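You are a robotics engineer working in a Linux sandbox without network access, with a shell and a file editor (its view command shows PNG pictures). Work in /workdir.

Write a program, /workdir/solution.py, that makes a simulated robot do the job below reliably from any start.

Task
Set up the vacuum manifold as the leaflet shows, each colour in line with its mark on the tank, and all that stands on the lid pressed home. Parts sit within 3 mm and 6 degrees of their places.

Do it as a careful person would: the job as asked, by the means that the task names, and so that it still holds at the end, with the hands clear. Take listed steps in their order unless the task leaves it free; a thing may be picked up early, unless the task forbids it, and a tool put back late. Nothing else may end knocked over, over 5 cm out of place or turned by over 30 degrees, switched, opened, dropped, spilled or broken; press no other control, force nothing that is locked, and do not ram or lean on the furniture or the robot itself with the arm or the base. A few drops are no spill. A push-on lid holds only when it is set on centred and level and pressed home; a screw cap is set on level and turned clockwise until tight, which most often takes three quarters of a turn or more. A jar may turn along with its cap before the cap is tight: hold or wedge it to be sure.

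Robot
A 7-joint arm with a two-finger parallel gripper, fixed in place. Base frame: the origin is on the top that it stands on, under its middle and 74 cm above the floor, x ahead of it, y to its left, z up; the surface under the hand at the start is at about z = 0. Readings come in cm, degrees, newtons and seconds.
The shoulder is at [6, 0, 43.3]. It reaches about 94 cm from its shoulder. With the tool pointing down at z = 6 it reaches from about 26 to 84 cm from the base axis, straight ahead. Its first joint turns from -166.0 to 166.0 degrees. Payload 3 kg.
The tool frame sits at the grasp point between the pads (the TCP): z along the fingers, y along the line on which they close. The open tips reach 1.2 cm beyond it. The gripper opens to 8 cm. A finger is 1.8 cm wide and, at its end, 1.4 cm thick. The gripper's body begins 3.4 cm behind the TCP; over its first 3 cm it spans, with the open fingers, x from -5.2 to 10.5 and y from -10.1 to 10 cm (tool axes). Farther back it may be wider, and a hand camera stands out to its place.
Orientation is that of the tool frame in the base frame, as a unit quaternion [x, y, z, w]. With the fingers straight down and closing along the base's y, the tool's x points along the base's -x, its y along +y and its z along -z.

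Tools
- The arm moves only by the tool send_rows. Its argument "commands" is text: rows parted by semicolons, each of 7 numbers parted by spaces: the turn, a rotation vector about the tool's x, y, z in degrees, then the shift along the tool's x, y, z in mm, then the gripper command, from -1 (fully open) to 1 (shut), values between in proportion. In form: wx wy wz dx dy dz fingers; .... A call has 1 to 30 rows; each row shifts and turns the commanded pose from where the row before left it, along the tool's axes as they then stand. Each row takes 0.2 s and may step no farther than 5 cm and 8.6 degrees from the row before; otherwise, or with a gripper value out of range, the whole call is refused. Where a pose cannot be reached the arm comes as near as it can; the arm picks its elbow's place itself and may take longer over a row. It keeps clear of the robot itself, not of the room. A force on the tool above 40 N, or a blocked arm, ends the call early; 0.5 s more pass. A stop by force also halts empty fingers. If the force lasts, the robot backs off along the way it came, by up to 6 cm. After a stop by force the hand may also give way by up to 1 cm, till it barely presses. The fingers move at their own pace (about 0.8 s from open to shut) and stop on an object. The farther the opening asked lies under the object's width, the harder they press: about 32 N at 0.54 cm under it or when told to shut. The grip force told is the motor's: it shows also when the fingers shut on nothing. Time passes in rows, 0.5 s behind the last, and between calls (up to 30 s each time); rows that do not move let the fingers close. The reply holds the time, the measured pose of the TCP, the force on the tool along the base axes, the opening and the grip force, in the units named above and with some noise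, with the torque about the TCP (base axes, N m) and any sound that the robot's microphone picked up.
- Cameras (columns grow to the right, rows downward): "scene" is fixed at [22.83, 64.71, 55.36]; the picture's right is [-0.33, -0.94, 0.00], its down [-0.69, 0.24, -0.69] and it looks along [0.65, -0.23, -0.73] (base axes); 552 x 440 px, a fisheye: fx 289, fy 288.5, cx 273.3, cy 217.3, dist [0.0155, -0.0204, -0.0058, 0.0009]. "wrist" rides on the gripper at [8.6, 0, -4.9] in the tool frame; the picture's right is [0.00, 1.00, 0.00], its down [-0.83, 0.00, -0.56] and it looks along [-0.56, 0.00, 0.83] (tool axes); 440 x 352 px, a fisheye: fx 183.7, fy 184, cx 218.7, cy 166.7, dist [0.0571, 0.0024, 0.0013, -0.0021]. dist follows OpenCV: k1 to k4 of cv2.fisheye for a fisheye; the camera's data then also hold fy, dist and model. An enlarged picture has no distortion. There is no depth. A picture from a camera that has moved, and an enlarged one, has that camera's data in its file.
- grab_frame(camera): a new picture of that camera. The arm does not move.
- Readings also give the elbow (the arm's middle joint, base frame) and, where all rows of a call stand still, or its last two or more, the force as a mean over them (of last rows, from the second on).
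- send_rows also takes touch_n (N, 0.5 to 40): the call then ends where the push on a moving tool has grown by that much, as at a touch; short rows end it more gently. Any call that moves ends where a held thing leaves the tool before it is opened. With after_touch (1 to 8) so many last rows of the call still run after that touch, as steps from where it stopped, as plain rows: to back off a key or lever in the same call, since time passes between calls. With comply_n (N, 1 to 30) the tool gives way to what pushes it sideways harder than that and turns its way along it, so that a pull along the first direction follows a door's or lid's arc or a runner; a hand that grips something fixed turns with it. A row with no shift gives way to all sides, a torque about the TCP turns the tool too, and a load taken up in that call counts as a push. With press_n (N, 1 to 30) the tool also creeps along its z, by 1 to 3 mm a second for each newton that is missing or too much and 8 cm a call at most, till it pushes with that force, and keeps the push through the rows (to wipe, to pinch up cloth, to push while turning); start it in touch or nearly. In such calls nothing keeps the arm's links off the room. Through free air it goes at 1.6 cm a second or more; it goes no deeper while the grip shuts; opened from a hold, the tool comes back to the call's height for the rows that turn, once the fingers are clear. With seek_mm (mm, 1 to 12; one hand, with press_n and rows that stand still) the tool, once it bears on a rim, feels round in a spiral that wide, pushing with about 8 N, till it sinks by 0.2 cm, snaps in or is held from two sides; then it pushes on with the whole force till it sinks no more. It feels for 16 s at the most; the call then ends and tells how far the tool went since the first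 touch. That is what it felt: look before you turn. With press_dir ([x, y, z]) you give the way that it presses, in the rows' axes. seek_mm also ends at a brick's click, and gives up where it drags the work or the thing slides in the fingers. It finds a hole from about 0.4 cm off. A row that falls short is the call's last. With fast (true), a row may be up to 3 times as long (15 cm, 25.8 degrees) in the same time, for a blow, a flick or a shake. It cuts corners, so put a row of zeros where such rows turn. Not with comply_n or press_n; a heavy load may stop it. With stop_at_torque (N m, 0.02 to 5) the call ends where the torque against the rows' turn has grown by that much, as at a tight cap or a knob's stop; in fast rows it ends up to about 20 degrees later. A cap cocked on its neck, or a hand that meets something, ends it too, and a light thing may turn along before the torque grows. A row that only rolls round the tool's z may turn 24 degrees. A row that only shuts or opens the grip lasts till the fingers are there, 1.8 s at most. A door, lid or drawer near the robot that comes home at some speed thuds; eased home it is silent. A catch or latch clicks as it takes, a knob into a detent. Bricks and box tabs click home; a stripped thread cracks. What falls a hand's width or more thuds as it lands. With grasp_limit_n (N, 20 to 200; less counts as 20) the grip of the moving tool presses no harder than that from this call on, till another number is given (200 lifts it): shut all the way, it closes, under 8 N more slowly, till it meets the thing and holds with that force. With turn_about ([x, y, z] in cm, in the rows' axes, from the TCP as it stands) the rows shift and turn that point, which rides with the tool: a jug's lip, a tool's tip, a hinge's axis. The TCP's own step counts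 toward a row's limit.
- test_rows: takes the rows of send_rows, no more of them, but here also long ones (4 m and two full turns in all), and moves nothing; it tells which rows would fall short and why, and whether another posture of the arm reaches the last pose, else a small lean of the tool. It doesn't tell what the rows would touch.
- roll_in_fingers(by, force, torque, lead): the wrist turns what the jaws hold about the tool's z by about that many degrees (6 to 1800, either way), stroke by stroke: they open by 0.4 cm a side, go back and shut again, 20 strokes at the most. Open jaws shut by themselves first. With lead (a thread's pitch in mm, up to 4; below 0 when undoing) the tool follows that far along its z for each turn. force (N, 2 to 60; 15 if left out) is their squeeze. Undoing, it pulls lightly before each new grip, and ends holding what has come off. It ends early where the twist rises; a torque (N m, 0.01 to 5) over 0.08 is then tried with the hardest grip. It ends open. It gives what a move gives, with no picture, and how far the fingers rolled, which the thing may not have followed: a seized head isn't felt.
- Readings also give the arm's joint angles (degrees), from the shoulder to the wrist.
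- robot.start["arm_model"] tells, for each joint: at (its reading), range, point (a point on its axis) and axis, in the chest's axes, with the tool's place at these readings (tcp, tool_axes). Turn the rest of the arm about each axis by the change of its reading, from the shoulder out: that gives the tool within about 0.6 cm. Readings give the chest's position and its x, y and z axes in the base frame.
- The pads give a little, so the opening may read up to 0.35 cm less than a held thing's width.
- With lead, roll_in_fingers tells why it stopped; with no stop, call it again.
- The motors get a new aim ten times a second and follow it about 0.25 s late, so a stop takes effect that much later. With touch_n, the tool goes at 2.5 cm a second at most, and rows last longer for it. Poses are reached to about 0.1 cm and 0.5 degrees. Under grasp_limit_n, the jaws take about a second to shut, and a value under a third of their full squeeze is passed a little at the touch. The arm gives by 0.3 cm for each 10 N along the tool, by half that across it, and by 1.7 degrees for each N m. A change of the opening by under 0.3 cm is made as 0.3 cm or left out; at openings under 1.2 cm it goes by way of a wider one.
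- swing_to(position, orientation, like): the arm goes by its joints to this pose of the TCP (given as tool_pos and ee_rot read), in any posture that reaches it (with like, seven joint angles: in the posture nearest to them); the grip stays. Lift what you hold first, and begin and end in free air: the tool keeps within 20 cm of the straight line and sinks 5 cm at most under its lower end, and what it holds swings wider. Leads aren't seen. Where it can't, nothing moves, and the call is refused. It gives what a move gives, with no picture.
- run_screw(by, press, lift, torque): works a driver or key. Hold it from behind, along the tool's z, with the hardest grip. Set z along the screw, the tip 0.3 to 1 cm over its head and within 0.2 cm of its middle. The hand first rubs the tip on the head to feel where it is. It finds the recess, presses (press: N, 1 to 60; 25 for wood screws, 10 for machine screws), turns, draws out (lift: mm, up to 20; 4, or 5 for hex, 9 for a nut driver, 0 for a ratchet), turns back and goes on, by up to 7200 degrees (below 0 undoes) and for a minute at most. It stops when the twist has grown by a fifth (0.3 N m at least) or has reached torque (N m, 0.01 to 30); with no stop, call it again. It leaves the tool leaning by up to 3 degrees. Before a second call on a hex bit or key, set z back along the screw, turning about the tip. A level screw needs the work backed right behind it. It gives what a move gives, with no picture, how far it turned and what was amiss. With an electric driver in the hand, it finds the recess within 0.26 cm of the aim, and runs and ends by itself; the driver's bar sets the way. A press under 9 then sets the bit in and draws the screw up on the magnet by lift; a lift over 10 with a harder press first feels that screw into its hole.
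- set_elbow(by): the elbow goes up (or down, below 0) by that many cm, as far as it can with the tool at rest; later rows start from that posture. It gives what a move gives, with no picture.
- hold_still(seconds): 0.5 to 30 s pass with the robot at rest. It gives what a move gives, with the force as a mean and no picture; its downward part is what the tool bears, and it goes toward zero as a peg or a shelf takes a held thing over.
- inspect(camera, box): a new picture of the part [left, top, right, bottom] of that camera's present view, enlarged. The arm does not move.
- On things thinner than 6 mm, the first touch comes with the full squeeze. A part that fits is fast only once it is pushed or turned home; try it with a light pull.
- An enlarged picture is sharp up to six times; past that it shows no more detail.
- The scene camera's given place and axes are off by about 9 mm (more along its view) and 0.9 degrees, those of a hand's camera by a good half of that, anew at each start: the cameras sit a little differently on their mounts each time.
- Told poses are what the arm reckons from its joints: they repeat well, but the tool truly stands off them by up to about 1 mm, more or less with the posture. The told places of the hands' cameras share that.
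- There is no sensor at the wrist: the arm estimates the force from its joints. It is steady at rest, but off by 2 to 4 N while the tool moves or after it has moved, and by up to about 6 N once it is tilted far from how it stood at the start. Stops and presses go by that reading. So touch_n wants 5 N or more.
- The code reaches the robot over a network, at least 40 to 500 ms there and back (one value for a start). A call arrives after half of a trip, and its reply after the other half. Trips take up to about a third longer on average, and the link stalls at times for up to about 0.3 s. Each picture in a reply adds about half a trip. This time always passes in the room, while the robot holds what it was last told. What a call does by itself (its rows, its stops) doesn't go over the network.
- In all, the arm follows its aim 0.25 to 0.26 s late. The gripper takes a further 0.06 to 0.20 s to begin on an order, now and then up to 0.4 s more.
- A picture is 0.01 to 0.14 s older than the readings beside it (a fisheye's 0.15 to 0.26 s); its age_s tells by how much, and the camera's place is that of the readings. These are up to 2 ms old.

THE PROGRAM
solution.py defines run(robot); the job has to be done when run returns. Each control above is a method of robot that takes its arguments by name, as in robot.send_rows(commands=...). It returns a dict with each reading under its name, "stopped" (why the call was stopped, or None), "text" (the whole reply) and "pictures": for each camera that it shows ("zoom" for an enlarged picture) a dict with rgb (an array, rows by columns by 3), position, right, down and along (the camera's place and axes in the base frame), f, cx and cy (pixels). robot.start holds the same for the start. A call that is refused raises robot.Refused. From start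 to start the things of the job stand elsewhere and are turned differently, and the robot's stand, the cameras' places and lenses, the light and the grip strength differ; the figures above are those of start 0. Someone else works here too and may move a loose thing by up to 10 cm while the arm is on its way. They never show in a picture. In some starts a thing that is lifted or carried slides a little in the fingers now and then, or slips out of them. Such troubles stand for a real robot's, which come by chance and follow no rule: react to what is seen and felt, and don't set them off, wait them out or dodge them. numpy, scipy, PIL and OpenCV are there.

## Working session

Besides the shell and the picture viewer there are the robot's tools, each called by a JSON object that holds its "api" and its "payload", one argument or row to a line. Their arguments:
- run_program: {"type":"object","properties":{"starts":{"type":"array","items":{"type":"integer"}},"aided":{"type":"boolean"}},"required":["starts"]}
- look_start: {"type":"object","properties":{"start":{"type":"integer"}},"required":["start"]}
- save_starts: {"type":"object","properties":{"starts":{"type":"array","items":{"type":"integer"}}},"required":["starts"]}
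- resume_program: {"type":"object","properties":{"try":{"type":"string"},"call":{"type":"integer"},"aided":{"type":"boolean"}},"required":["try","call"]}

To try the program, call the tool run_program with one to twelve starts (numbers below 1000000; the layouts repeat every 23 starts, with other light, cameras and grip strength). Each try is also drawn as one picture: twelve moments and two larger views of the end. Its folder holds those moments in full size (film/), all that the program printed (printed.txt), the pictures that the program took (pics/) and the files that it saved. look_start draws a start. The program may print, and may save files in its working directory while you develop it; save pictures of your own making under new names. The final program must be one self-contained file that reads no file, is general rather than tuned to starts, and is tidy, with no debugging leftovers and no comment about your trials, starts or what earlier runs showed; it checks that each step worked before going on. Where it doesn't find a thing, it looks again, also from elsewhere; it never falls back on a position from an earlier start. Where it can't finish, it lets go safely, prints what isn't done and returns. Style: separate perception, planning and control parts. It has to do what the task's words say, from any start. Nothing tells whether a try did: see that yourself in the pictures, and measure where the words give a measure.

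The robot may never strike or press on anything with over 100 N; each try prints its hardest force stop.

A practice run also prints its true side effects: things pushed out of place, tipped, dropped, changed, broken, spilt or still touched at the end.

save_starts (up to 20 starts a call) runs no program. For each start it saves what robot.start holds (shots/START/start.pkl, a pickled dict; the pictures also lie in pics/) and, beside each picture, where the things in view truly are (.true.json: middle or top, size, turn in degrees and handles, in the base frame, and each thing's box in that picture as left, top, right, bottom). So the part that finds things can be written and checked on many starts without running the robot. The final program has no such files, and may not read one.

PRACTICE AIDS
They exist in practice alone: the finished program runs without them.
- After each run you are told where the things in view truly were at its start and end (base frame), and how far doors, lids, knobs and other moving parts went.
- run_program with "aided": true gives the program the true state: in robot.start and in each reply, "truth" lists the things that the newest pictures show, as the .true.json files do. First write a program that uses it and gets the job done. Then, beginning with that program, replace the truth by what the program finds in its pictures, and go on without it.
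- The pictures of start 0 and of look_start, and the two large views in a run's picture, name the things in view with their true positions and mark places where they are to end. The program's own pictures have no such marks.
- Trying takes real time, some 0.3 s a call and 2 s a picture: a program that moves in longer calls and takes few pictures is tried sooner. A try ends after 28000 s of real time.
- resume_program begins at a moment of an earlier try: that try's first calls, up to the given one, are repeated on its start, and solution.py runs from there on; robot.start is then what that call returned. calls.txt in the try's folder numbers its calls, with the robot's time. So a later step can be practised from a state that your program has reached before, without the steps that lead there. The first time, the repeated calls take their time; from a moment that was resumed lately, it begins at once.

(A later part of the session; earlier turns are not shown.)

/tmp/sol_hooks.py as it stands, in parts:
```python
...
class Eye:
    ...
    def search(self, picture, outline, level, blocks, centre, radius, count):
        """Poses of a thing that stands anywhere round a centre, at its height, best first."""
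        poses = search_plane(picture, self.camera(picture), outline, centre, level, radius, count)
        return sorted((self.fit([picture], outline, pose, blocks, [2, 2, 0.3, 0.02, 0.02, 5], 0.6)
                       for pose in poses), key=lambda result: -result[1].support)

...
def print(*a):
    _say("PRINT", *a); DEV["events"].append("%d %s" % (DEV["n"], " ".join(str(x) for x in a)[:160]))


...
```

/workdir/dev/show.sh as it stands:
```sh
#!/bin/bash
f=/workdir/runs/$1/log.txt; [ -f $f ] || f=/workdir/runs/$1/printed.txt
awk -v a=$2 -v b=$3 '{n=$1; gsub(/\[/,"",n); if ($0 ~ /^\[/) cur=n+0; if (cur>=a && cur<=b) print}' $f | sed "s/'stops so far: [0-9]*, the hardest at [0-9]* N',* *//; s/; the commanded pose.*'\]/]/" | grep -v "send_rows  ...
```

{"api": "run_program", "payload": {
  "starts": [34,38,39,41,43,44,46,48,49,50,51,52],
  "aided": true
}}

```text
start 34: the program ran to its end; ended at 502 s after 291 calls; force stops 0; side effects: none; picture: runs/029_start34/film.png
truly, at the start (base frame, cm): manifold tank middle [53.0, -7.3, 4.3], turned 178.0 degrees; vial carrier middle [81.5, -9.5, 3.2], turned 171.0 degrees; manifold lid middle [23.1, -12.5, 1.9], turned 171.0 degrees; red vial middle [65.9, 7.2, 3.3], turned 164.0 degrees; yellow vial middle [75.5, 4.5, 3.3], turned 164.0 degrees; green vial middle [61.1, 8.6, 3.3], turned 164.0 degrees; blue vial middle [70.7, 5.9, 3.3], turned 164.0 degrees; red tap middle [72.3, 11.4, 2.9], turned 164.0 degrees; red cartridge middle [29.0, 8.0, 4.3], turned 162.0 degrees; yellow tap middle [62.6, 14.2, 2.9], turned 164.0 degrees; yellow cartridge middle [38.5, 5.0, 4.3], turned 162.0 degrees; green tap middle [77.1, 10.1, 2.9], turned 164.0 degrees; green cartridge middle [33.8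, 6.5, 4.3], turned 162.0 degrees; blue tap middle [67.5, 12.8, 2.9], turned 164.0 degrees; blue cartridge middle [43.3, 3.4, 4.3], turned 162.0 degrees; black stopper middle [45.0, 8.7, 2.3], turned 162.0 degrees
truly, at the end (base frame, cm): manifold tank middle [53.0, -7.3, 4.3], turned 178.0 degrees; vial carrier middle [54.1, -7.3, 4.4], turned 178.0 degrees; manifold lid middle [53.9, -7.2, 9.9], turned 178.0 degrees; red tap middle [73.5, 11.3, 2.9], turned 93.0 degrees; red cartridge middle [29.0, 8.0, 4.3], turned 162.0 degrees; yellow tap middle [62.6, 14.2, 2.9], turned 164.0 degrees; yellow cartridge middle [38.5, 5.0, 4.3], turned 162.0 degrees; green tap middle [77.1, 10.1, 2.9], turned 164.0 degrees; green cartridge middle [33.8, 6.5, 4.3], turned 162.0 degrees; blue tap middle [67.5, 12.8, 2.9], turned 164.0 degrees; blue cartridge middle [43.3, 3.4, 4.3], turned 162.0 degrees; black stopper middle [63.9, -7.5, 11.1], turned 133.0 degrees; black stopper middle [43.9, -6.9, 11.1], turned 100.0 degrees; vacuum gauge middle [53.9, -7.2, 12.6], turned 177.0 degrees; leaflet middle [60.5, -28.9, 13.3], turned 171.0 degrees; vial holder middle [69.0, 9.2, 0.9], turned 164.0 degrees
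snaps 3 events 13

start 38: the program ran to its end; ended at 688 s after 418 calls; force stops 0; side effects: none; picture: runs/029_start38/film.png
truly, at the start (base frame, cm): manifold tank middle [19.0, 52.5, 4.3], turned -96.0 degrees; vial carrier middle [18.4, 81.1, 3.2], turned -65.0 degrees; manifold lid middle [20.3, 21.3, 1.9], turned -68.0 degrees; red vial middle [3.5, 64.0, 3.3], turned -63.0 degrees; yellow vial middle [-1.1, 72.9, 3.3], turned -63.0 degrees; green vial middle [5.8, 59.6, 3.3], turned -63.0 degrees; blue vial middle [1.2, 68.5, 3.3], turned -63.0 degrees; red tap middle [-3.9, 65.8, 2.9], turned -63.0 degrees; red cartridge middle [7.0, 32.1, 4.3], turned -74.0 degrees; yellow tap middle [0.6, 56.9, 2.9], turned -63.0 degrees; yellow cartridge middle [4.3, 41.7, 4.3], turned -74.0 degrees; green tap middle [-6.2, 70.3, 2.9], turned -63.0 degrees; green cartridge middle [5.6, 36.9, 4.3], turned -74.0 degrees; blue tap middle [-1.7, 61.4, 2.9], turned -63.0 degrees; blue cartridge middle [2.9, 46.6, 4.3], turned -74.0 degrees; black stopper middle [-2.4, 45.1, 2.3], turned -74.0 degrees
truly, at the end (base frame, cm): manifold tank middle [19.0, 52.5, 4.3], turned -96.0 degrees; manifold lid middle [19.2, 53.5, 9.9], turned -97.0 degrees; red cartridge middle [20.0, 60.3, 16.1], turned -98.0 degrees; yellow cartridge middle [19.7, 57.1, 16.1], turned -69.0 degrees; green tap middle [18.5, 50.0, 11.7], turned -97.0 degrees; green cartridge middle [18.8, 49.9, 16.1], turned -80.0 degrees; blue tap middle [18.2, 46.8, 11.7], turned -97.0 degrees; blue cartridge middle [18.4, 46.8, 16.1], turned -96.0 degrees; black stopper middle [18.1, 43.6, 11.1], turned -172.0 degrees; vacuum gauge middle [19.2, 53.5, 12.6], turned -97.0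 degrees; leaflet middle [45.8, 48.5, 13.3], turned -89.0 degrees; cartridge holder middle [2.3, 38.6, 0.9], turned -74.0 degrees; vial holder middle [-0.1, 65.0, 0.9], turned -63.0 degrees
snaps 11 events 6

start 39: the program ran to its end; ended at 682 s after 433 calls; force stops 0; side effects: none; picture: runs/029_start39/film.png
truly, at the start (base frame, cm): manifold tank middle [41.3, -36.3, 4.3], turned 136.0 degrees; vial carrier middle [59.4, -59.7, 3.2], turned 137.0 degrees; manifold lid middle [23.7, -14.8, 1.9], turned 133.0 degrees; red vial middle [64.8, -41.9, 3.3], turned 121.0 degrees; yellow vial middle [69.9, -50.5, 3.3], turned 121.0 degrees; green vial middle [62.2, -37.6, 3.3], turned 121.0 degrees; blue vial middle [67.3, -46.2, 3.3], turned 121.0 degrees; red tap middle [72.3, -43.2, 2.9], turned 121.0 degrees; red cartridge middle [33.0, -5.4, 4.3], turned 123.0 degrees; yellow tap middle [67.2, -34.6, 2.9], turned 121.0 degrees; yellow cartridge middle [38.3, -13.8, 4.3], turned 123.0 degrees; green tap middle [74.8, -47.5, 2.9], turned 121.0 degrees; green cartridge middle [35.6, -9.6, 4.3], turned 123.0 degrees; blue tap middle [69.7, -38.9, 2.9], turned 121.0 degrees; blue cartridge middle [41.0, -18.1, 4.3], turned 123.0 degrees; black stopper middle [45.7, -15.1, 2.3], turned 123.0 degrees
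truly, at the end (base frame, cm): manifold tank middle [41.3, -36.3, 4.3], turned 136.0 degrees; vial carrier middle [42.2, -37.2, 4.4], turned 137.0 degrees; manifold lid middle [41.8, -37.1, 9.9], turned 136.0 degrees; red tap middle [47.0, -41.6, 11.7], turned 135.0 degrees; red cartridge middle [46.8, -41.8, 16.1], turned 136.0 degrees; yellow tap middle [44.6, -39.4, 11.7], turned 137.0 degrees; yellow cartridge middle [44.4, -39.6, 16.1], turned 137.0 degrees; green tap middle [39.4, -34.4, 11.7], turned 136.0 degrees; green cartridge middle [39.3, -34.6, 16.1], turned 136.0 degrees; blue tap middle [37.1, -32.2, 11.7], turned 136.0 degrees; blue cartridge middle [36.9, -32.4, 16.1], turned 136.0 degrees; black stopper middle [34.6, -30.2, 11.1], turned 61.0 degrees; vacuum gauge middle [41.8, -37.1, 12.6], turned 136.0 degrees; leaflet middle [21.9, -50.9, 13.3], turned 128.0 degrees; cartridge holder middle [39.3, -10.3, 0.9], turned 122.0 degrees
snaps 11 events 3

start 41: the program ran to its end; ended at 674 s after 397 calls; force stops 0; side effects: none; picture: runs/029_start41/film.png
truly, at the start (base frame, cm): manifold tank middle [39.9, -37.3, 4.3], turned 130.0 degrees; vial carrier middle [63.2, -58.0, 3.2], turned 133.0 degrees; manifold lid middle [17.0, -21.2, 1.9], turned 133.0 degrees; red vial middle [58.6, -33.7, 3.3], turned 143.0 degrees; yellow vial middle [66.5, -39.7, 3.3], turned 143.0 degrees; green vial middle [54.6, -30.7, 3.3], turned 143.0 degrees; blue vial middle [62.5, -36.7, 3.3], turned 143.0 degrees; red tap middle [66.0, -32.1, 2.9], turned 143.0 degrees; red cartridge middle [38.8, -8.5, 4.3], turned 104.0 degrees; yellow tap middle [58.0, -26.1, 2.9], turned 143.0 degrees; yellow cartridge middle [41.2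, -18.2, 4.3], turned 104.0 degrees; green tap middle [70.0, -35.1, 2.9], turned 143.0 degrees; green cartridge middle [40.0, -13.3, 4.3], turned 104.0 degrees; blue tap middle [62.0, -29.1, 2.9], turned 143.0 degrees; blue cartridge middle [42.3, -23.0, 4.3], turned 104.0 degrees; black stopper middle [47.7, -21.7, 2.3], turned 104.0 degrees
truly, at the end (base frame, cm): manifold tank middle [39.9, -37.3, 4.3], turned 130.0 degrees; vial carrier middle [40.6, -38.2, 4.4], turned 129.0 degrees; manifold lid middle [40.5, -38.0, 9.9], turned 130.0 degrees; red cartridge middle [44.9, -43.2, 16.1], turned 129.0 degrees; yellow cartridge middle [42.8, -40.8, 16.1], turned 130.0 degrees; green tap middle [38.4, -35.1, 11.7], turned 132.0 degrees; green cartridge middle [38.2, -35.3, 16.1], turned 133.0 degrees; blue tap middle [36.4, -32.6, 11.7], turned 130.0 degrees; blue cartridge middle [36.2, -32.8, 16.1], turned 150.0 degrees; black stopper middle [34.1, -30.4, 11.1], turned 54.0 degrees; vacuum gauge middle [40.5, -38.0, 12.6], turned 130.0 degrees; leaflet middle [21.7, -55.1, 13.3], turned 142.0 degrees; cartridge holder middle [43.2, -15.1, 0.9], turned 104.0 degrees; vial holder middle [62.2, -33.0, 0.9], turned 143.0 degrees
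snaps 11 events 4

start 43: the program ran to its end; ended at 846 s after 403 calls; force stops 0; side effects: none; picture: runs/029_start43/film.png
truly, at the start (base frame, cm): manifold tank middle [40.5, -35.5, 4.3], turned 135.0 degrees; vial carrier middle [60.6, -59.2, 3.2], turned 156.0 degrees; manifold lid middle [17.3, -17.4, 1.9], turned 146.0 degrees; red vial middle [62.0, -42.1, 3.3], turned 137.0 degrees; yellow vial middle [69.2, -49.0, 3.3], turned 137.0 degrees; green vial middle [58.3, -38.7, 3.3], turned 137.0 degrees; blue vial middle [65.6, -45.5, 3.3], turned 137.0 degrees; red tap middle [69.6, -41.3, 2.9], turned 137.0 degrees; red cartridge middle [29.4, -9.3, 4.3], turned 138.0 degrees; yellow tap middle [62.3, -34.5, 2.9], turned 137.0 degrees; yellow cartridge middle [36.9, -15.9, 4.3], turned 138.0 degrees; green tap middle [73.2, -44.8, 2.9], turned 137.0 degrees; green cartridge middle [33.1, -12.6, 4.3], turned 138.0 degrees; blue tap middle [65.9, -37.9, 2.9], turned 137.0 degrees; blue cartridge middle [40.6, -19.3, 4.3], turned 138.0 degrees; black stopper middle [44.3, -15.2, 2.3], turned 138.0 degrees
truly, at the end (base frame, cm): manifold tank middle [40.5, -35.5, 4.3], turned 135.0 degrees; vial carrier middle [41.3, -36.3, 4.4], turned 135.0 degrees; manifold lid middle [41.2, -36.1, 9.9], turned 135.0 degrees; red tap middle [46.2, -40.7, 11.7], turned 134.0 degrees; red cartridge middle [46.0, -40.9, 16.1], turned 136.0 degrees; yellow tap middle [44.0, -38.4, 11.7], turned 133.0 degrees; yellow cartridge middle [43.7, -38.6, 16.1], turned 134.0 degrees; green tap middle [38.9, -33.3, 11.7], turned 135.0 degrees; green cartridge middle [38.7, -33.5, 16.1], turned 135.0 degrees; blue tap middle [36.6, -31.0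, 11.7], turned 134.0 degrees; blue cartridge middle [36.4, -31.2, 16.1], turned 161.0 degrees; black stopper middle [48.2, -43.2, 11.1], turned 89.0 degrees; black stopper middle [34.2, -28.9, 11.1], turned 57.0 degrees; vacuum gauge middle [41.2, -36.1, 12.6], turned 134.0 degrees; leaflet middle [25.7, -56.1, 13.3], turned 131.0 degrees; cartridge holder middle [36.8, -12.2, 0.9], turned 138.0 degrees
snaps 11 events 3

start 44: the program ran to its end; ended at 748 s after 403 calls; force stops 0; side effects: none; picture: runs/029_start44/film.png
truly, at the start (base frame, cm): manifold tank middle [43.8, 32.4, 4.3], turned -143.0 degrees; vial carrier middle [63.4, 51.5, 3.2], turned -142.0 degrees; manifold lid middle [26.5, 7.5, 1.9], turned -115.0 degrees; red vial middle [44.9, 56.3, 3.3], turned -161.0 degrees; yellow vial middle [54.4, 59.5, 3.3], turned -161.0 degrees; green vial middle [40.2, 54.6, 3.3], turned -161.0 degrees; blue vial middle [49.7, 57.9, 3.3], turned -161.0 degrees; red tap middle [47.8, 63.4, 2.9], turned -161.0 degrees; red cartridge middle [13.3, 28.8, 4.3], turned -157.0 degrees; yellow tap middle [38.3, 60.1, 2.9], turned -161.0 degrees; yellow cartridge middle [22.5, 32.7, 4.3], turned -157.0 degrees; green tap middle [52.5, 65.0, 2.9], turned -161.0 degrees; green cartridge middle [17.9, 30.8, 4.3], turned -157.0 degrees; blue tap middle [43.1, 61.7, 2.9], turned -161.0 degrees; blue cartridge middle [27.1, 34.7, 4.3], turned -157.0 degrees; black stopper middle [25.0, 39.7, 2.3], turned -157.0 degrees
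truly, at the end (base frame, cm): manifold tank middle [43.8, 32.4, 4.3], turned -143.0 degrees; manifold lid middle [44.6, 33.0, 9.9], turned -143.0 degrees; red tap middle [49.8, 37.3, 11.7], turned -143.0 degrees; red cartridge middle [50.0, 37.1, 16.1], turned -166.0 degrees; yellow tap middle [47.3, 35.3, 11.7], turned -143.0 degrees; yellow cartridge middle [47.5, 35.1, 16.1], turned -141.0 degrees; green tap middle [41.5, 31.0, 11.7], turned -143.0 degrees; green cartridge middle [41.7, 30.8, 16.1], turned -142.0 degrees; blue tap middle [39.0, 29.1, 11.7], turned -143.0 degrees; blue cartridge middle [39.2, 28.9, 16.1], turned -143.0 degrees; black stopper middle [52.6, 39.0, 11.1], turned 171.0 degrees; black stopper middle [36.6, 26.9, 11.1], turned 141.0 degrees; vacuum gauge middle [44.6, 33.0, 12.6], turned -143.0 degrees; leaflet middle [55.8, 6.9, 13.3], turned -137.0 degrees; cartridge holder middle [19.2, 34.3, 0.9], turned -157.0 degrees
snaps 11 events 1

start 46: the program ran to its end; ended at 765 s after 405 calls; force stops 0; side effects: none; picture: runs/029_start46/film.png
truly, at the start (base frame, cm): manifold tank middle [52.8, -19.4, 4.3], turned -165.0 degrees; vial carrier middle [82.7, -25.5, 3.2], turned -178.0 degrees; manifold lid middle [21.1, -21.6, 1.9], turned 151.0 degrees; red vial middle [67.2, -1.8, 3.3], turned 159.0 degrees; yellow vial middle [76.5, -5.4, 3.3], turned 159.0 degrees; green vial middle [62.5, -0.1, 3.3], turned 159.0 degrees; blue vial middle [71.8, -3.6, 3.3], turned 159.0 degrees; red tap middle [73.9, 1.8, 2.9], turned 159.0 degrees; red cartridge middle [28.3, -5.2, 4.3], turned -165.0 degrees; yellow tap middle [64.6, 5.3, 2.9], turned 159.0 degrees; yellow cartridge middle [37.9, -2.6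, 4.3], turned -165.0 degrees; green tap middle [78.6, 0.0, 2.9], turned 159.0 degrees; green cartridge middle [33.1, -3.9, 4.3], turned -165.0 degrees; blue tap middle [69.2, 3.6, 2.9], turned 159.0 degrees; blue cartridge middle [42.7, -1.4, 4.3], turned -165.0 degrees; black stopper middle [41.3, 4.0, 2.3], turned -165.0 degrees
truly, at the end (base frame, cm): manifold tank middle [52.9, -19.4, 4.3], turned -165.0 degrees; vial carrier middle [53.9, -19.2, 4.4], turned -165.0 degrees; manifold lid middle [53.8, -19.3, 9.9], turned -165.0 degrees; red cartridge middle [60.3, -17.6, 16.1], turned 15.0 degrees; yellow tap middle [57.2, -18.1, 11.7], turned -165.0 degrees; yellow cartridge middle [57.2, -18.4, 16.1], turned -165.0 degrees; green tap middle [50.2, -20.0, 11.7], turned -165.0 degrees; green cartridge middle [50.3, -20.2, 16.1], turned 14.0 degrees; blue tap middle [47.1, -20.8, 11.7], turned -164.0 degrees; blue cartridge middle [47.2, -21.1, 16.1], turned -164.0 degrees; black stopper middle [44.1, -21.9, 11.1], turned 119.0 degrees; vacuum gauge middle [53.8, -19.3, 12.6], turned -166.0 degrees; leaflet middle [57.2, -43.2, 13.3], turned 174.0 degrees; cartridge holder middle [34.8, -0.6, 0.9], turned -165.0 degrees
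snaps 11 events 1

start 48: the program ran to its end; ended at 651 s after 402 calls; force stops 0; side effects: none; picture: runs/029_start48/film.png
truly, at the start (base frame, cm): manifold tank middle [51.0, -13.7, 4.3], turned 180.0 degrees; vial carrier middle [78.5, -14.5, 3.2], turned 154.0 degrees; manifold lid middle [19.6, -18.5, 1.9], turned 175.0 degrees; red vial middle [68.2, -1.6, 3.3], turned -171.0 degrees; yellow vial middle [78.1, 0.0, 3.3], turned -171.0 degrees; green vial middle [63.3, -2.4, 3.3], turned -171.0 degrees; blue vial middle [73.2, -0.8, 3.3], turned -171.0 degrees; red tap middle [72.2, 4.9, 2.9], turned -171.0 degrees; red cartridge middle [26.4, 1.1, 4.3], turned 163.0 degrees; yellow tap middle [62.4, 3.3, 2.9], turned -171.0 degrees; yellow cartridge middle [36.0, -1.8, 4.3], turned 163.0 degrees; green tap middle [77.2, 5.7, 2.9], turned -171.0 degrees; green cartridge middle [31.2, -0.4, 4.3], turned 163.0 degrees; blue tap middle [67.3, 4.1, 2.9], turned -171.0 degrees; blue cartridge middle [40.8, -3.2, 4.3], turned 163.0 degrees; black stopper middle [42.4, 2.1, 2.3], turned 163.0 degrees
truly, at the end (base frame, cm): manifold tank middle [51.0, -13.7, 4.3], turned 180.0 degrees; vial carrier middle [52.1, -13.7, 4.4], turned 180.0 degrees; manifold lid middle [51.9, -13.5, 9.9], turned 180.0 degrees; red tap middle [58.7, -13.3, 11.7], turned 179.0 degrees; red cartridge middle [58.7, -13.6, 16.1], turned -160.0 degrees; yellow tap middle [55.5, -13.3, 11.7], turned -179.0 degrees; yellow cartridge middle [55.5, -13.5, 16.1], turned -179.0 degrees; green tap middle [48.3, -13.2, 11.7], turned 180.0 degrees; green cartridge middle [48.3, -13.5, 16.1], turned -180.0 degrees; blue tap middle [45.1, -13.2, 11.7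], turned 180.0 degrees; blue cartridge middle [45.1, -13.5, 16.1], turned -160.0 degrees; black stopper middle [41.9, -13.5, 11.1], turned 104.0 degrees; vacuum gauge middle [51.9, -13.5, 12.6], turned 180.0 degrees; leaflet middle [42.5, -40.9, 13.3], turned -167.0 degrees; cartridge holder middle [34.4, 1.6, 0.9], turned 164.0 degrees; vial holder middle [70.3, 1.5, 0.9], turned -171.0 degrees
snaps 11 events 1

start 49: the program ran to its end; ended at 738 s after 428 calls; force stops 1, the hardest at 40 N; side effects: none; picture: runs/029_start49/film.png
truly, at the start (base frame, cm): manifold tank middle [53.4, -8.6, 4.3], turned -164.0 degrees; vial carrier middle [84.7, -10.2, 3.2], turned -156.0 degrees; manifold lid middle [23.3, -11.0, 1.9], turned -167.0 degrees; red vial middle [70.2, 7.6, 3.3], turned -170.0 degrees; yellow vial middle [80.1, 9.3, 3.3], turned -170.0 degrees; green vial middle [65.3, 6.8, 3.3], turned -170.0 degrees; blue vial middle [75.1, 8.5, 3.3], turned -170.0 degrees; red tap middle [74.2, 14.2, 2.9], turned -170.0 degrees; red cartridge middle [26.2, 10.5, 4.3], turned 159.0 degrees; yellow tap middle [64.3, 12.5, 2.9], turned -170.0 degrees; yellow cartridge middle [35.5, 7.0, 4.3], turned 159.0 degrees; green tap middle [79.1, 15.0, 2.9], turned -170.0 degrees; green cartridge middle [30.8, 8.8, 4.3], turned 159.0 degrees; blue tap middle [69.3, 13.3, 2.9], turned -170.0 degrees; blue cartridge middle [40.2, 5.3, 4.3], turned 159.0 degrees; black stopper middle [42.1, 10.4, 2.3], turned 159.0 degrees
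truly, at the end (base frame, cm): manifold tank middle [53.4, -8.6, 4.3], turned -164.0 degrees; vial carrier middle [54.6, -8.2, 4.4], turned -164.0 degrees; manifold lid middle [54.3, -8.5, 9.9], turned -164.0 degrees; red vial middle [61.1, -6.4, 4.5], turned 136.0 degrees; yellow vial middle [58.1, -7.2, 4.5], turned 151.0 degrees; green vial middle [51.2, -9.3, 4.5], turned -164.0 degrees; blue vial middle [48.1, -10.1, 4.5], turned 151.0 degrees; red tap middle [60.8, -6.3, 11.7], turned -163.0 degrees; red cartridge middle [60.8, -6.5, 16.1], turned -164.0 degrees; yellow tap middle [57.7, -7.2, 11.7], turned -163.0 degrees; yellow cartridge middle [57.8, -7.4, 16.1], turned -163.0 degrees; green tap middle [50.8, -9.2, 11.7], turned -163.0 degrees; green cartridge middle [50.9, -9.5, 16.1], turned -164.0 degrees; blue tap middle [47.7, -10.1, 11.7], turned -164.0 degrees; blue cartridge middle [47.8, -10.4, 16.1], turned -164.0 degrees; black stopper middle [63.9, -5.6, 11.1], turned 151.0 degrees
snaps 11 events 3

start 50: the program ran to its end; ended at 749 s after 401 calls; force stops 0; side effects: none; picture: runs/029_start50/film.png
truly, at the start (base frame, cm): manifold tank middle [50.1, 25.1, 4.3], turned -130.0 degrees; vial carrier middle [70.1, 46.1, 3.2], turned -135.0 degrees; manifold lid middle [30.2, 0.6, 1.9], turned -138.0 degrees; red vial middle [51.4, 49.0, 3.3], turned -161.0 degrees; yellow vial middle [60.8, 52.3, 3.3], turned -161.0 degrees; green vial middle [46.7, 47.4, 3.3], turned -161.0 degrees; blue vial middle [56.1, 50.7, 3.3], turned -161.0 degrees; red tap middle [54.2, 56.2, 2.9], turned -161.0 degrees; red cartridge middle [23.6, 16.5, 4.3], turned -130.0 degrees; yellow tap middle [44.8, 52.9, 2.9],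 turned -161.0 degrees; yellow cartridge middle [30.0, 24.2, 4.3], turned -130.0 degrees; green tap middle [58.9, 57.8, 2.9], turned -161.0 degrees; green cartridge middle [26.8, 20.3, 4.3], turned -130.0 degrees; blue tap middle [49.5, 54.5, 2.9], turned -161.0 degrees; blue cartridge middle [33.3, 28.0, 4.3], turned -130.0 degrees; black stopper middle [29.0, 31.5, 2.3], turned -130.0 degrees
truly, at the end (base frame, cm): manifold tank middle [50.1, 25.1, 4.3], turned -130.0 degrees; vial carrier middle [50.9, 25.8, 4.4], turned -130.0 degrees; manifold lid middle [50.8, 25.7, 9.9], turned -130.0 degrees; red tap middle [54.9, 31.1, 11.7], turned -130.0 degrees; red cartridge middle [55.1, 30.9, 16.1], turned -110.0 degrees; yellow tap middle [52.8, 28.6, 11.7], turned -128.0 degrees; yellow cartridge middle [53.1, 28.5, 16.1], turned -127.0 degrees; green tap middle [48.2, 23.1, 11.7], turned -129.0 degrees; green cartridge middle [48.5, 22.9, 16.1], turned -129.0 degrees; blue tap middle [46.2, 20.6, 11.7], turned -129.0 degrees; blue cartridge middle [46.4, 20.4, 16.1], turned -129.0 degrees; black stopper middle [57.1, 33.4, 11.1], turned -175.0 degrees; black stopper middle [44.4, 18.0, 11.1], turned 153.0 degrees; vacuum gauge middle [50.8, 25.7, 12.6], turned -130.0 degrees; leaflet middle [67.9, 13.9, 13.3], turned -136.0 degrees; cartridge holder middle [26.3, 24.0, 0.9], turned -130.0 degrees
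snaps 11 events 1

start 51: the program ran to its end; ended at 804 s after 497 calls; force stops 1, the hardest at 40 N; side effects: none; picture: runs/029_start51/film.png
truly, at the start (base frame, cm): manifold tank middle [50.0, 25.9, 4.3], turned -148.0 degrees; vial carrier middle [70.1, 45.7, 3.2], turned -130.0 degrees; manifold lid middle [30.4, 0.7, 1.9], turned -128.0 degrees; red vial middle [59.5, 52.2, 3.3], turned -148.0 degrees; yellow vial middle [68.0, 57.4, 3.3], turned -148.0 degrees; green vial middle [55.2, 49.5, 3.3], turned -148.0 degrees; blue vial middle [63.7, 54.8, 3.3], turned -148.0 degrees; red tap middle [60.7, 59.7, 2.9], turned -148.0 degrees; red cartridge middle [24.1, 21.2, 4.3], turned -134.0 degrees; yellow tap middle [52.2, 54.4, 2.9], turned -148.0 degrees; yellow cartridge middle [31.1, 28.4, 4.3], turned -134.0 degrees; green tap middle [64.9, 62.3, 2.9], turned -148.0 degrees; green cartridge middle [27.6, 24.8, 4.3], turned -134.0 degrees; blue tap middle [56.4, 57.1, 2.9], turned -148.0 degrees; blue cartridge middle [34.6, 32.0, 4.3], turned -134.0 degrees; black stopper middle [30.7, 35.8, 2.3], turned -134.0 degrees
truly, at the end (base frame, cm): manifold tank middle [50.0, 25.9, 4.3], turned -148.0 degrees; vial carrier middle [50.8, 26.5, 4.4], turned -148.0 degrees; manifold lid middle [50.8, 26.4, 9.9], turned -148.0 degrees; red tap middle [56.4, 30.3, 11.7], turned -148.0 degrees; red cartridge middle [56.5, 30.0, 16.1], turned -148.0 degrees; yellow tap middle [53.7, 28.6, 11.7], turned -148.0 degrees; yellow cartridge middle [53.8, 28.3, 16.1], turned -131.0 degrees; green tap middle [47.6, 24.7, 11.7], turned -148.0 degrees; green cartridge middle [47.7, 24.5, 16.1], turned -148.0 degrees; blue tap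 middle [44.9, 23.0, 11.7], turned -148.0 degrees; blue cartridge middle [45.0, 22.8, 16.1], turned 167.0 degrees; black stopper middle [59.2, 31.7, 11.1], turned 167.0 degrees; black stopper middle [42.3, 21.1, 11.1], turned 137.0 degrees; vacuum gauge middle [50.8, 26.4, 12.6], turned -148.0 degrees; leaflet middle [68.5, 14.6, 13.3], turned -140.0 degrees; cartridge holder middle [27.4, 28.5, 0.9], turned -134.0 degrees
snaps 11 events 20

start 52: the program ran to its end; ended at 133 s after 76 calls; force stops 0; side effects: none; picture: runs/029_start52/film.png
truly, at the start (base frame, cm): manifold tank middle [54.9, -17.9, 4.3], turned 178.0 degrees; vial carrier middle [85.6, -17.1, 3.2], turned 165.0 degrees; manifold lid middle [22.4, -24.5, 1.9], turned -179.0 degrees; red vial middle [70.7, -6.7, 3.3], turned -174.0 degrees; yellow vial middle [80.7, -5.7, 3.3], turned -174.0 degrees; green vial middle [65.8, -7.2, 3.3], turned -174.0 degrees; blue vial middle [75.7, -6.2, 3.3], turned -174.0 degrees; red tap middle [75.1, -0.4, 2.9], turned -174.0 degrees; red cartridge middle [27.3, -3.1, 4.3], turned -168.0 degrees; yellow tap middle [65.2, -1.5, 2.9], turned -174.0 degrees; yellow cartridge middle [37.1, -0.9, 4.3], turned -168.0 degrees; green tap middle [80.1, 0.1, 2.9], turned -174.0 degrees; green cartridge middle [32.2, -2.0, 4.3], turned -168.0 degrees; blue tap middle [70.1, -1.0, 2.9], turned -174.0 degrees; blue cartridge middle [42.0, 0.1, 4.3], turned -168.0 degrees; black stopper middle [40.8, 5.5, 2.3], turned -168.0 degrees
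truly, at the end (base frame, cm): manifold tank middle [54.9, -17.9, 4.3], turned 178.0 degrees; vial carrier middle [85.6, -17.1, 3.2], turned 165.0 degrees; manifold lid middle [22.4, -24.5, 1.9], turned -179.0 degrees; red vial middle [70.7, -6.7, 3.3], turned -174.0 degrees; yellow vial middle [80.7, -5.7, 3.3], turned -174.0 degrees; green vial middle [65.8, -7.2, 3.3], turned -174.0 degrees; blue vial middle [75.7, -6.2, 3.3], turned -174.0 degrees; red tap middle [75.1, -0.4, 2.9], turned -174.0 degrees; red cartridge middle [27.3, -3.1, 4.3], turned -168.0 degrees; yellow tap middle [65.2, -1.5, 2.9], turned -174.0 degrees; yellow cartridge middle [37.1, -0.9, 4.3], turned -168.0 degrees; green tap middle [80.1, 0.1, 2.9], turned -174.0 degrees; green cartridge middle [32.2, -2.0, 4.3], turned -168.0 degrees; blue tap middle [70.1, -1.0, 2.9], turned -174.0 degrees; blue cartridge middle [42.0, 0.1, 4.3], turned -168.0 degrees; black stopper middle [40.8, 5.5, 2.3], turned -168.0 degrees
snaps 0 events 9
```

```bash
cd /workdir; for r in runs/029_*; do echo == $r; cut -c1-150 $r/events.txt | head -24; done
```

```text
== runs/029_start34
29    TRUE held carrier [-0.04 -0.05  0.56] yaw -0.2 tilt 0/0.3
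29 slid carrier [ 0.    0.   -0.51  0.01 -0.27 -0.14]
48    TRUE held red vial [-0.04  0.03  0.51] yaw -0.1 tilt 0/0.3
48 slid red vial [-0.01 -0.   -0.38 -0.    0.02 -0.  ]
152 sought gauge True [-0.12  0.06  0.1 ]
198    TRUE held-after stopper [ 0.02  0.03 -0.01] yaw -2.3 tilt 0/2.1
198 slid stopper [ 0.02  0.09 -0.14  1.99 -0.53  0.  ]
214 heard: thud [12.5, 35.0, -3.2, 99.2, 2.2, 45.7, 24.6]
214 stopped in row 9: the held thing left the tool [12.5, 35.0, -3.2, 99.2, 2.2, 45.7, 24.6]
214 Trying again, because it slipped out of the fingers.
220    TRUE seated red tap [-0.2   1.3   0.03] yaw -71.2 tilt 42/0.0
220 not right red tap  0.05 n 19 [ 0.35  0.03 -0.05 -0.04  0.77  0.  ]
289 Stopped, because the red tap has fallen and is nowhere to be seen. Not in place: red tap, yellow tap, green tap, blue tap, red cartridge, yellow c
== runs/029_start38
129    TRUE held lid [ 0.1   0.06 -0.02] yaw -3.2 tilt 0/0.3
246    TRUE held yellow tap [0.05 0.02 0.12] yaw 23.7 tilt 2/0.3
249    TRUE held yellow tap [0.07 0.03 0.12] yaw 24.1 tilt 1/0.1
257 sought tap True [-0.03 -0.07  0.18]
263 twist yellow tap -19.1
416 The manifold is set up.
== runs/029_start39
225 twist red tap 4.5
266 twist yellow tap -3.2
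430 The manifold is set up.
== runs/029_start41
105 slid blue vial [ 0.02  0.   -0.22  0.   -0.1   0.  ]
123    TRUE held lid [ 0.05 -0.06  0.17] yaw 2.6 tilt 0/0.2
123 slid lid [ 0.01 -0.04 -0.27 -0.1   0.53  2.69]
395 The manifold is set up.
== runs/029_start43
352    TRUE held yellow cartridge [-0.05 -0.04  0.29] yaw 0.4 tilt 0/0.4
352 slid yellow cartridge [-0.01 -0.   -0.22 -0.   -0.04  0.  ]
401 The manifold is set up.
== runs/029_start44
401 The manifold is set up.
== runs/029_start46
403 The manifold is set up.
== runs/029_start48
400 The manifold is set up.
== runs/029_start49
27 Trying again, because the carrier is not where it was.
137 stopped in row 1: the force on the tool passed its limit at 40 N (the  [-2.5, 39.3, -27.4, 162.4, -55.4, -5.1, 14.7]
426 The manifold is set up.
== runs/029_start50
399 The manifold is set up.
== runs/029_start51
28 stopped in row 7: the held thing left the tool [33.0, 62.4, 3.7, 60.5, -2.5, 53.4, -14.0]
28 Trying again, because it slipped out of the fingers.
65    TRUE held red vial [-0.07 -0.05  0.25] yaw -0.2 tilt 0/0.3
65 slid red vial [-0.03  0.   -0.16  0.    0.09  0.  ]
84 slid yellow vial [-0.08 -0.   -0.14 -0.    0.4  -0.  ]
104    TRUE held green vial [-0.14  0.01  0.29] yaw 0.3 tilt 0/0.1
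104 slid green vial [-0.01 -0.   -0.18 -0.    0.04 -0.  ]
138 stopped in row 7: the held thing left the tool [14.9, 12.6, -22.2, 170.9, -53.5, 2.7, -186.0]
138 Trying again, because it slipped out of the fingers.
152 slid lid [ 0.01  0.05 -0.28  0.13  0.25 -1.76]
244    TRUE held red tap [-0.02 -0.05  0.13] yaw 24.4 tilt 1/0.0
247    TRUE held red tap [ 0.   -0.06  0.05] yaw 23.8 tilt 1/0.1
262 sought tap True [-0.26 -0.12  0.13]
268 twist red tap -20.4
315 stopped in row 3: the force on the tool passed its limit at 40 N (the  [28.9, 29.6, 1.7, 125.1, -2.1, 25.3, -0.1]
329    TRUE held-after green tap [ 0.25  0.   -0.12] yaw -0.2 tilt 1/0.1
329 slid green tap [-0.04 -0.01 -0.25  0.05 -0.18 -0.  ]
340 twist green tap -163.4
397 twist blue tap 8.8
495 The manifold is set up.
== runs/029_start52
27 Trying again, because the carrier is not where it was.
34 Trying again, because the carrier is not where it was.
40 Trying again, because the carrier is not where it was.
47 Trying again, because the carrier is not where it was.
54 Trying again, because the carrier is not where it was.
61 Trying again, because the carrier is not where it was.
68 Trying again, because the carrier is not where it was.
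74 Trying again, because the carrier is not where it was.
74 Stopped, because the carrier could not be put in its place. Not in place: carrier, red vial, yellow vial, green vial, blue vial, lid, gauge, stoppe
```

```bash
cd /workdir; cut -c1-210 runs/029_start52/log.txt | sed -n 8,40p; echo; grep -n "" runs/029_start49/log.txt | cut -c1-210 | sed -n 9,26p
```

```text
[22 26]    fit candidates tray sup 0.00 n 0 [-0.01  0.31  0.    0.   -0.    2.29]
[25 29]    fit candidates tray sup 0.84 n 41 [ 0.19  0.09  0.    0.    0.   -0.12]
[25 29]    fit read_tray  sup 0.29 n 157 [ 0.07  0.15 -0.02 -0.    0.    0.02]
[25 29]    fit read_tray  sup 0.88 n 473 [ 0.06 -0.02  0.1   0.    0.    0.  ]
[25 29] GRASP carrier [ 29.58 -56.17   6.2  -56.96   0.  ] ways 13 12
[27 37]    fit locate carrier sup 0.13 n 30 [ 0.47  0.26  0.02  0.    0.   -2.25]
[27 37] PRINT Trying again, because the carrier is not where it was.
[29 41] SWING [-29.8, -8.8, -27.8, 155.4, -7.6, 32.9, -51.8] [-55.9, -8.0, -0.5, 155.8, -0.1, 32.3, -57.2] [ 0.02 -0.04 -0.03] None
[32 44]    fit candidates carrier sup 0.70 n 163 [ 0.2  -0.07 -1.2   0.    0.   -0.05]
[32 44] GRASP carrier [ 29.58 -56.28   6.2  -57.08   0.  ] ways 13 12
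[34 50]    fit locate carrier sup 0.15 n 31 [ 0.37  0.09 -0.07 -0.   -0.   -0.73]
[34 50] PRINT Trying again, because the carrier is not where it was.
[38 56]    fit candidates carrier sup 0.70 n 163 [ 0.18 -0.07 -1.16  0.    0.   -0.01]
[38 56] GRASP carrier [ 29.55 -56.26   6.2  -57.07   0.  ] ways 13 12
[40 62]    fit locate carrier sup 0.16 n 33 [ 0.36  0.15 -0.06  0.   -0.   -0.8 ]
[40 62] PRINT Trying again, because the carrier is not where it was.
[44 68]    fit candidates carrier sup 0.70 n 163 [ 0.16 -0.07 -1.11  0.    0.   -0.14]
[44 68] GRASP carrier [ 29.61 -56.18   6.2  -56.98   0.  ] ways 13 12
[45 71] SWING [-58.8, -1.2, 16.9, 121.9, 0.3, 79.1, -0.1] [-58.8, -1.2, 16.9, 121.9, 0.3, 79.1, -0.1] [0. 0. 0.] None
[47 76]    fit locate carrier sup 0.10 n 27 [ 0.48  0.23  0.02  0.    0.   -2.41]
[47 76] PRINT Trying again, because the carrier is not where it was.
[51 82]    fit candidates carrier sup 0.70 n 163 [ 0.14 -0.08 -1.14  0.    0.   -0.01]
[51 82] GRASP carrier [ 29.59 -56.17   6.2  -56.97   0.  ] ways 13 12
[52 84] SWING [-61.0, -1.0, 19.2, 121.7, 0.2, 79.4, -0.4] [-61.0, -1.0, 19.2, 121.7, 0.2, 79.4, -0.4] [0. 0. 0.] None
[54 89]    fit locate carrier sup 0.14 n 30 [ 0.47  0.25  0.01  0.    0.   -2.42]
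[54 89] PRINT Trying again, because the carrier is not where it was.
[58 95]    fit candidates carrier sup 0.70 n 163 [ 0.17 -0.07 -1.16  0.    0.   -0.06]
[58 95] GRASP carrier [ 29.57 -56.17   6.2  -56.97   0.  ] ways 13 12
[59 98] SWING [-65.5, -1.3, 23.7, 122.1, 0.2, 79.0, -0.3] [-65.5, -1.3, 23.7, 122.1, 0.2, 79.0, -0.3] [-0.01  0.    0.  ] None
[61 103]    fit locate carrier sup 0.16 n 33 [ 0.41  0.16 -0.06  0.   -0.   -0.82]
[61 103] PRINT Trying again, because the carrier is not where it was.
[63 107] SWING [-73.1, -8.5, 17.8, 155.6, 4.7, 32.8, -60.1] [-59.5, -8.3, 3.6, 155.9, 0.9, 32.3, -57.4] [0.   0.06 0.03] None
[66 110]    fit candidates carrier sup 0.70 n 163 [ 0.16 -0.06 -1.16  0.    0.    0.04]

9:[22 31]    fit candidates tray sup 0.00 n 0 [0. 0. 0. 0. 0. 0.]
10:[25 35]    fit candidates tray sup 0.73 n 66 [ 0.06  0.13  0.09  0.    0.   -0.1 ]
11:[25 35]    fit read_tray  sup 0.20 n 139 [ 0.07 -0.   -0.03 -0.    0.    0.01]
12:[25 35]    fit read_tray  sup 0.89 n 499 [ 0.01  0.    0.11 -0.    0.   -0.02]
13:[25 35] GRASP carrier [ 79.35  -7.31   6.22 -31.46   4.  ] ways 12 11
14:[27 41]    fit locate carrier sup 0.05 n 15 [-0.4   0.3   0.04  0.    0.    0.11]
15:[27 41] PRINT Trying again, because the carrier is not where it was.
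16:[31 46]    fit candidates carrier sup 0.90 n 182 [-0.17 -0.07  0.04 -0.   -0.    0.04]
17:[34 53]    fit locate carrier sup 0.80 n 155 [-0.    0.12  0.06  0.   -0.    0.04]
18:[38 62] GRASP carrier [ 79.87  -6.84   6.24 -30.42   8.25] ways 12 11
19:[41 67]    fit locate carrier sup 0.91 n 189 [ 0.05 -0.01  0.04  0.   -0.   -0.94]
20:[47 80]    fit locate tank sup 0.89 n 135 [-0.11  0.02 -0.01  0.   -0.   -0.04]
21:[48 80]    fit see_held carrier sup 0.74 n 96 [-0.03 -0.05  0.02  0.23  0.6  -0.39]
22:[48 80]    SEE locate_held carrier step [-0.03 -0.05  0.02  0.23  0.6  -0.39] foot [ 0.04 -0.08  0.01]
23:[48 80]    TRUE held carrier [ 0.11  0.03 -0.01] yaw 0.2 tilt 0/0.2
24:[48 80]    TRUE held-after carrier [ 0.11  0.1  -0.02] yaw -0.2 tilt 0/0.7
25:[50 82]    fit locate tank sup 0.87 n 268 [-0.01  0.   -0.    0.   -0.    0.01]
26:[52 84]    fit see_held carrier sup 0.69 n 93 [-0.   -0.03 -0.01  0.09 -0.05 -0.15]
```

```bash
cd /workdir; dev/show.sh 029_start49 130 140 260; echo; dev/show.sh 029_start51 305 345 230
```

```text
[132 205]    fit stands_right blue vial sup 0.57 n 41 [ 0.04  0.01  0.13 -0.    0.44 -0.  ]
[132 205]    TRUE seated blue vial [0.15 0.08 0.02] yaw -0.7 tilt 0/0.0
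[132 205] GRASP lid [ 20.64 -32.78   3.5  -46.37 -20.  ] ways 17 21
[135 214]    fit locate lid sup 0.82 n 205 [-0.03 -0.09 -0.12 -0.   -0.   -0.01]
[137 219]       ~  ['stopped in row 1: the force on the tool passed its limit at 40 N (the readings are from after the stop)'] [23.36, -11.16, 3.4] F [2.6, 1.0, 0.8] op 2.46
[137 219] EVENT stopped in row 1: the force on the tool passed its limit at 40 N (the  [-2.5, 39.3, -27.4, 162.4, -55.4, -5.1, 14.7]
[140 228] SWING [7.5, -3.4, -34.7, 147.5, -25.0, 49.6, -38.1] [-25.4, -2.8, -1.8, 147.7, -22.8, 48.7, -39.8] [ 0.05  0.01 -0.04] None

[308 514]    fit locate lid sup 0.69 n 267 [ 0.   -0.03 -0.01 -0.   -0.    0.02]
[309 514]    fit read_turn yellow tap sup 0.56 n 65 [-0.03 -0.02  0.03 -0.   -0.   -0.  ]
[309 514]    fit read_turn yellow tap sup 0.91 n 30 [-0.01 -0.01  0.    0.   -0.    0.05]
[309 514] TURN yellow tap 0.0
[309 514]    TRUE turn yellow tap [-0.06 -0.06 -0.01] yaw -0.1 tilt 0/0.0
[311 517]    fit locate lid sup 0.81 n 332 [-0.01  0.02 -0.01 -0.   -0.   -0.05]
[313 521]       ~  ['stopped in row 11: TOUCH'] [53.64, 28.41, 14.98] F [0.8, -2.1, 3.1] op 0.0
[314 523]       ~ 20 [] [53.67, 28.44, 14.94] F [-2.5, -2.1, 21.4] op 0.0
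[315 524]       ~ 26 ['heard: snap', 'stopped in row 3: the force on the tool passed its limit at 40 N (the readings are from after the stop)'] [53.69, 28.39, 14.85] F [0.7, -1.2, 2.1] op 0.0
[315 524] EVENT stopped in row 3: the force on the tool passed its limit at 40 N (the  [28.9, 29.6, 1.7, 125.1, -2.1, 25.3, -0.1]
[316 526]       ~ 2 [] [53.69, 28.42, 14.89] F [0.8, -1.2, 2.0] op 0.0
[317 527] press_on yellow tap 1
[317 527] GRASP green tap [  85.7    46.42    5.07 -180.21  -36.  ] ways 12 12
[321 538]    fit locate vial tray sup 0.85 n 94 [ 0.12 -0.03  0.07 -0.   -0.    0.05]
[324 542]    fit see_held green tap sup 0.54 n 39 [ 0.02 -0.02  0.05 -0.08  0.17 -0.66]
[324 542]    SEE note_grip green tap step [ 0.02 -0.02  0.05 -0.08  0.17 -0.66] foot [0.03 0.01 0.05]
[328 553]    fit locate lid sup 0.81 n 238 [-0.05  0.05 -0.02 -0.   -0.    0.01]
[329 553]    fit see_held green tap sup 0.47 n 34 [ 0.02 -0.04  0.06 -0.05 -0.19 -0.47]
[329 553]    SEE locate_held green tap step [-0.11 -0.04  0.23 -0.05 -0.19 -0.47] foot [-0.12 -0.02  0.22]
[329 553]    TRUE held green tap [0.14 0.   0.11] yaw -0.2 tilt 1/0.1
[329 553] EVENT    TRUE held-after green tap [ 0.25  0.   -0.12] yaw -0.2 tilt 1/0.1
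[329 553] EVENT slid green tap [-0.04 -0.01 -0.25  0.05 -0.18 -0.  ]
[331 556]    fit locate lid sup 0.73 n 381 [-0.    0.   -0.01 -0.   -0.    0.04]
[332 556]    fit see_held green tap sup 0.54 n 37 [ 0.01  0.    0.04 -0.06  0.04 -0.48]
[332 556]    SEE locate_held green tap step [ 0.05  0.   -0.01 -0.06  0.04 -0.48] foot [ 0.05  0.02 -0.01]
[332 556]    TRUE held green tap [ 0.17  0.04 -0.05] yaw -0.7 tilt 1/0.2
[332 556]    lower tap home [47.75 24.56 14.09]
[334 560]       ~  ['stopped in row 8: TOUCH'] [47.84, 24.6, 13.93] F [0.9, 0.1, 2.5] op 1.18
[334 560]    LOWERED tap True [ 0.09  0.04 -0.16] [0.9, 0.1, 2.5]
[339 567]    fit locate lid sup 0.83 n 332 [ 0.07 -0.03 -0.06 -0.    0.   -0.04]
[340 567]    fit read_turn green tap sup 0.49 n 64 [-0.    0.01  0.01  0.   -0.    0.  ]
[340 567]    fit read_turn green tap sup 0.47 n 18 [ 0.01 -0.01  0.    0.    0.    0.46]
[340 567] TURN green tap 163.4
[340 567]    TRUE turn green tap [-0.01 -0.03 -0.06] yaw 1.5 tilt 0/0.0
[340 567] EVENT twist green tap -163.4
[342 570]    fit locate lid sup 0.82 n 332 [ 0.    0.01  0.   -0.   -0.    0.08]
```

```bash
cd /workdir; cut -c1-210 runs/029_start52/log.txt | sed -n 1,8p; cat > /tmp/s.py <<'EOF'
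import glob,re,collections,numpy as np
S=collections.defaultdict(list)
for f in sorted(glob.glob('/workdir/runs/0[12]*/log.txt')):
    for l in open(f):
        m=re.search(r'fit candidates (.*?) sup (\S+) n (\d+) \[(.*?)\]',l)
        if m and float(m[2])>0.45: S[m[1]].append((float(m[2]),int(m[3]),float(m[4].split()[2]),f.split('/')[-2]))
for k,v in S.items():
    a=np.array([x[:3] for x in v]); print(k,len(v),'sup',np.percentile(a[:,0],[0,5,50,100]).round(2),'z',np.percentile(a[:,2],[0,5,50,95,100]).round(2))
    print('   ',sorted(set((x[3],x[0],x[2]) for x in v if abs(x[2])>0.45 or x[0]<0.62))[:14])
EOF
python3 /tmp/s.py
```

```text
[5 4]    fit candidates tank sup 0.90 n 136 [-0.16 -0.06 -0.06  0.   -0.   -0.03]
[11 16] calibrate True [ 0.22  0.61 -0.09 -0.09 -0.02 -0.04] [ 55.9  -17.93  -0.  ] 177.97545342247798
[14 20]    fit candidates lid sup 0.65 n 158 [ 0.89  0.02  1.41 -0.    0.    0.29]
[17 23]    fit candidates carrier sup 0.66 n 144 [ 0.6   0.17 -1.26  0.    0.   -0.14]
[20 26]    fit candidates tray sup 0.75 n 35 [-0.09 -0.08 -0.    0.    0.    0.  ]
[20 26]    fit read_tray  sup 0.92 n 485 [ 0.05 -0.03 -0.07  0.    0.   -0.06]
[21 26]    fit candidates tray sup 0.39 n 33 [ 0.3   0.01  0.01  0.   -0.   -0.18]
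[22 26]    fit candidates tray sup 0.00 n 0 [-0.01  0.31  0.    0.   -0.    2.29]
tank 83 sup [0.78 0.86 0.89 0.9 ] z [-0.86 -0.48  0.08  0.58  0.82]
    [('014_start8', 0.9, 0.82), ('015_start15', 0.9, 0.59), ('015_start16', 0.86, -0.48), ('015_start21', 0.85, 0.53), ('015_start8', 0.9, 0.8), ('016_start15', 0.9, 0.58), ('016_start16', 0.86, -0.48), ('017_start25', 0.86, 0.67), ('018_start34', 0.89, -0.86), ('018_start36', 0.89, 0.58), ('024_start34', 0.89, -0.86), ('029_start34', 0.89, -0.86), ('029_start48', 0.78, -0.61)]
lid 74 sup [0.65 0.75 0.81 0.87] z [-0.25 -0.13 -0.02  0.07  1.41]
    [('029_start52', 0.65, 1.41)]
carrier 84 sup [0.66 0.7  0.91 0.92] z [-1.26 -1.16  0.01  0.12  0.19]
    [('029_start52', 0.66, -1.26), ('029_start52', 0.7, -1.2), ('029_start52', 0.7, -1.16), ('029_start52', 0.7, -1.14), ('029_start52', 0.7, -1.11)]
tray 143 sup [0.46 0.62 0.75 0.87] z [0.   0.   0.   0.13 0.21]
    [('016_start2', 0.61, 0.0), ('017_start23', 0.48, 0.0), ('017_start26', 0.5, 0.01), ('024_start42', 0.49, 0.01), ('024_start43', 0.61, 0.0), ('029_start34', 0.59, 0.01), ('029_start51', 0.46, 0.01)]
```

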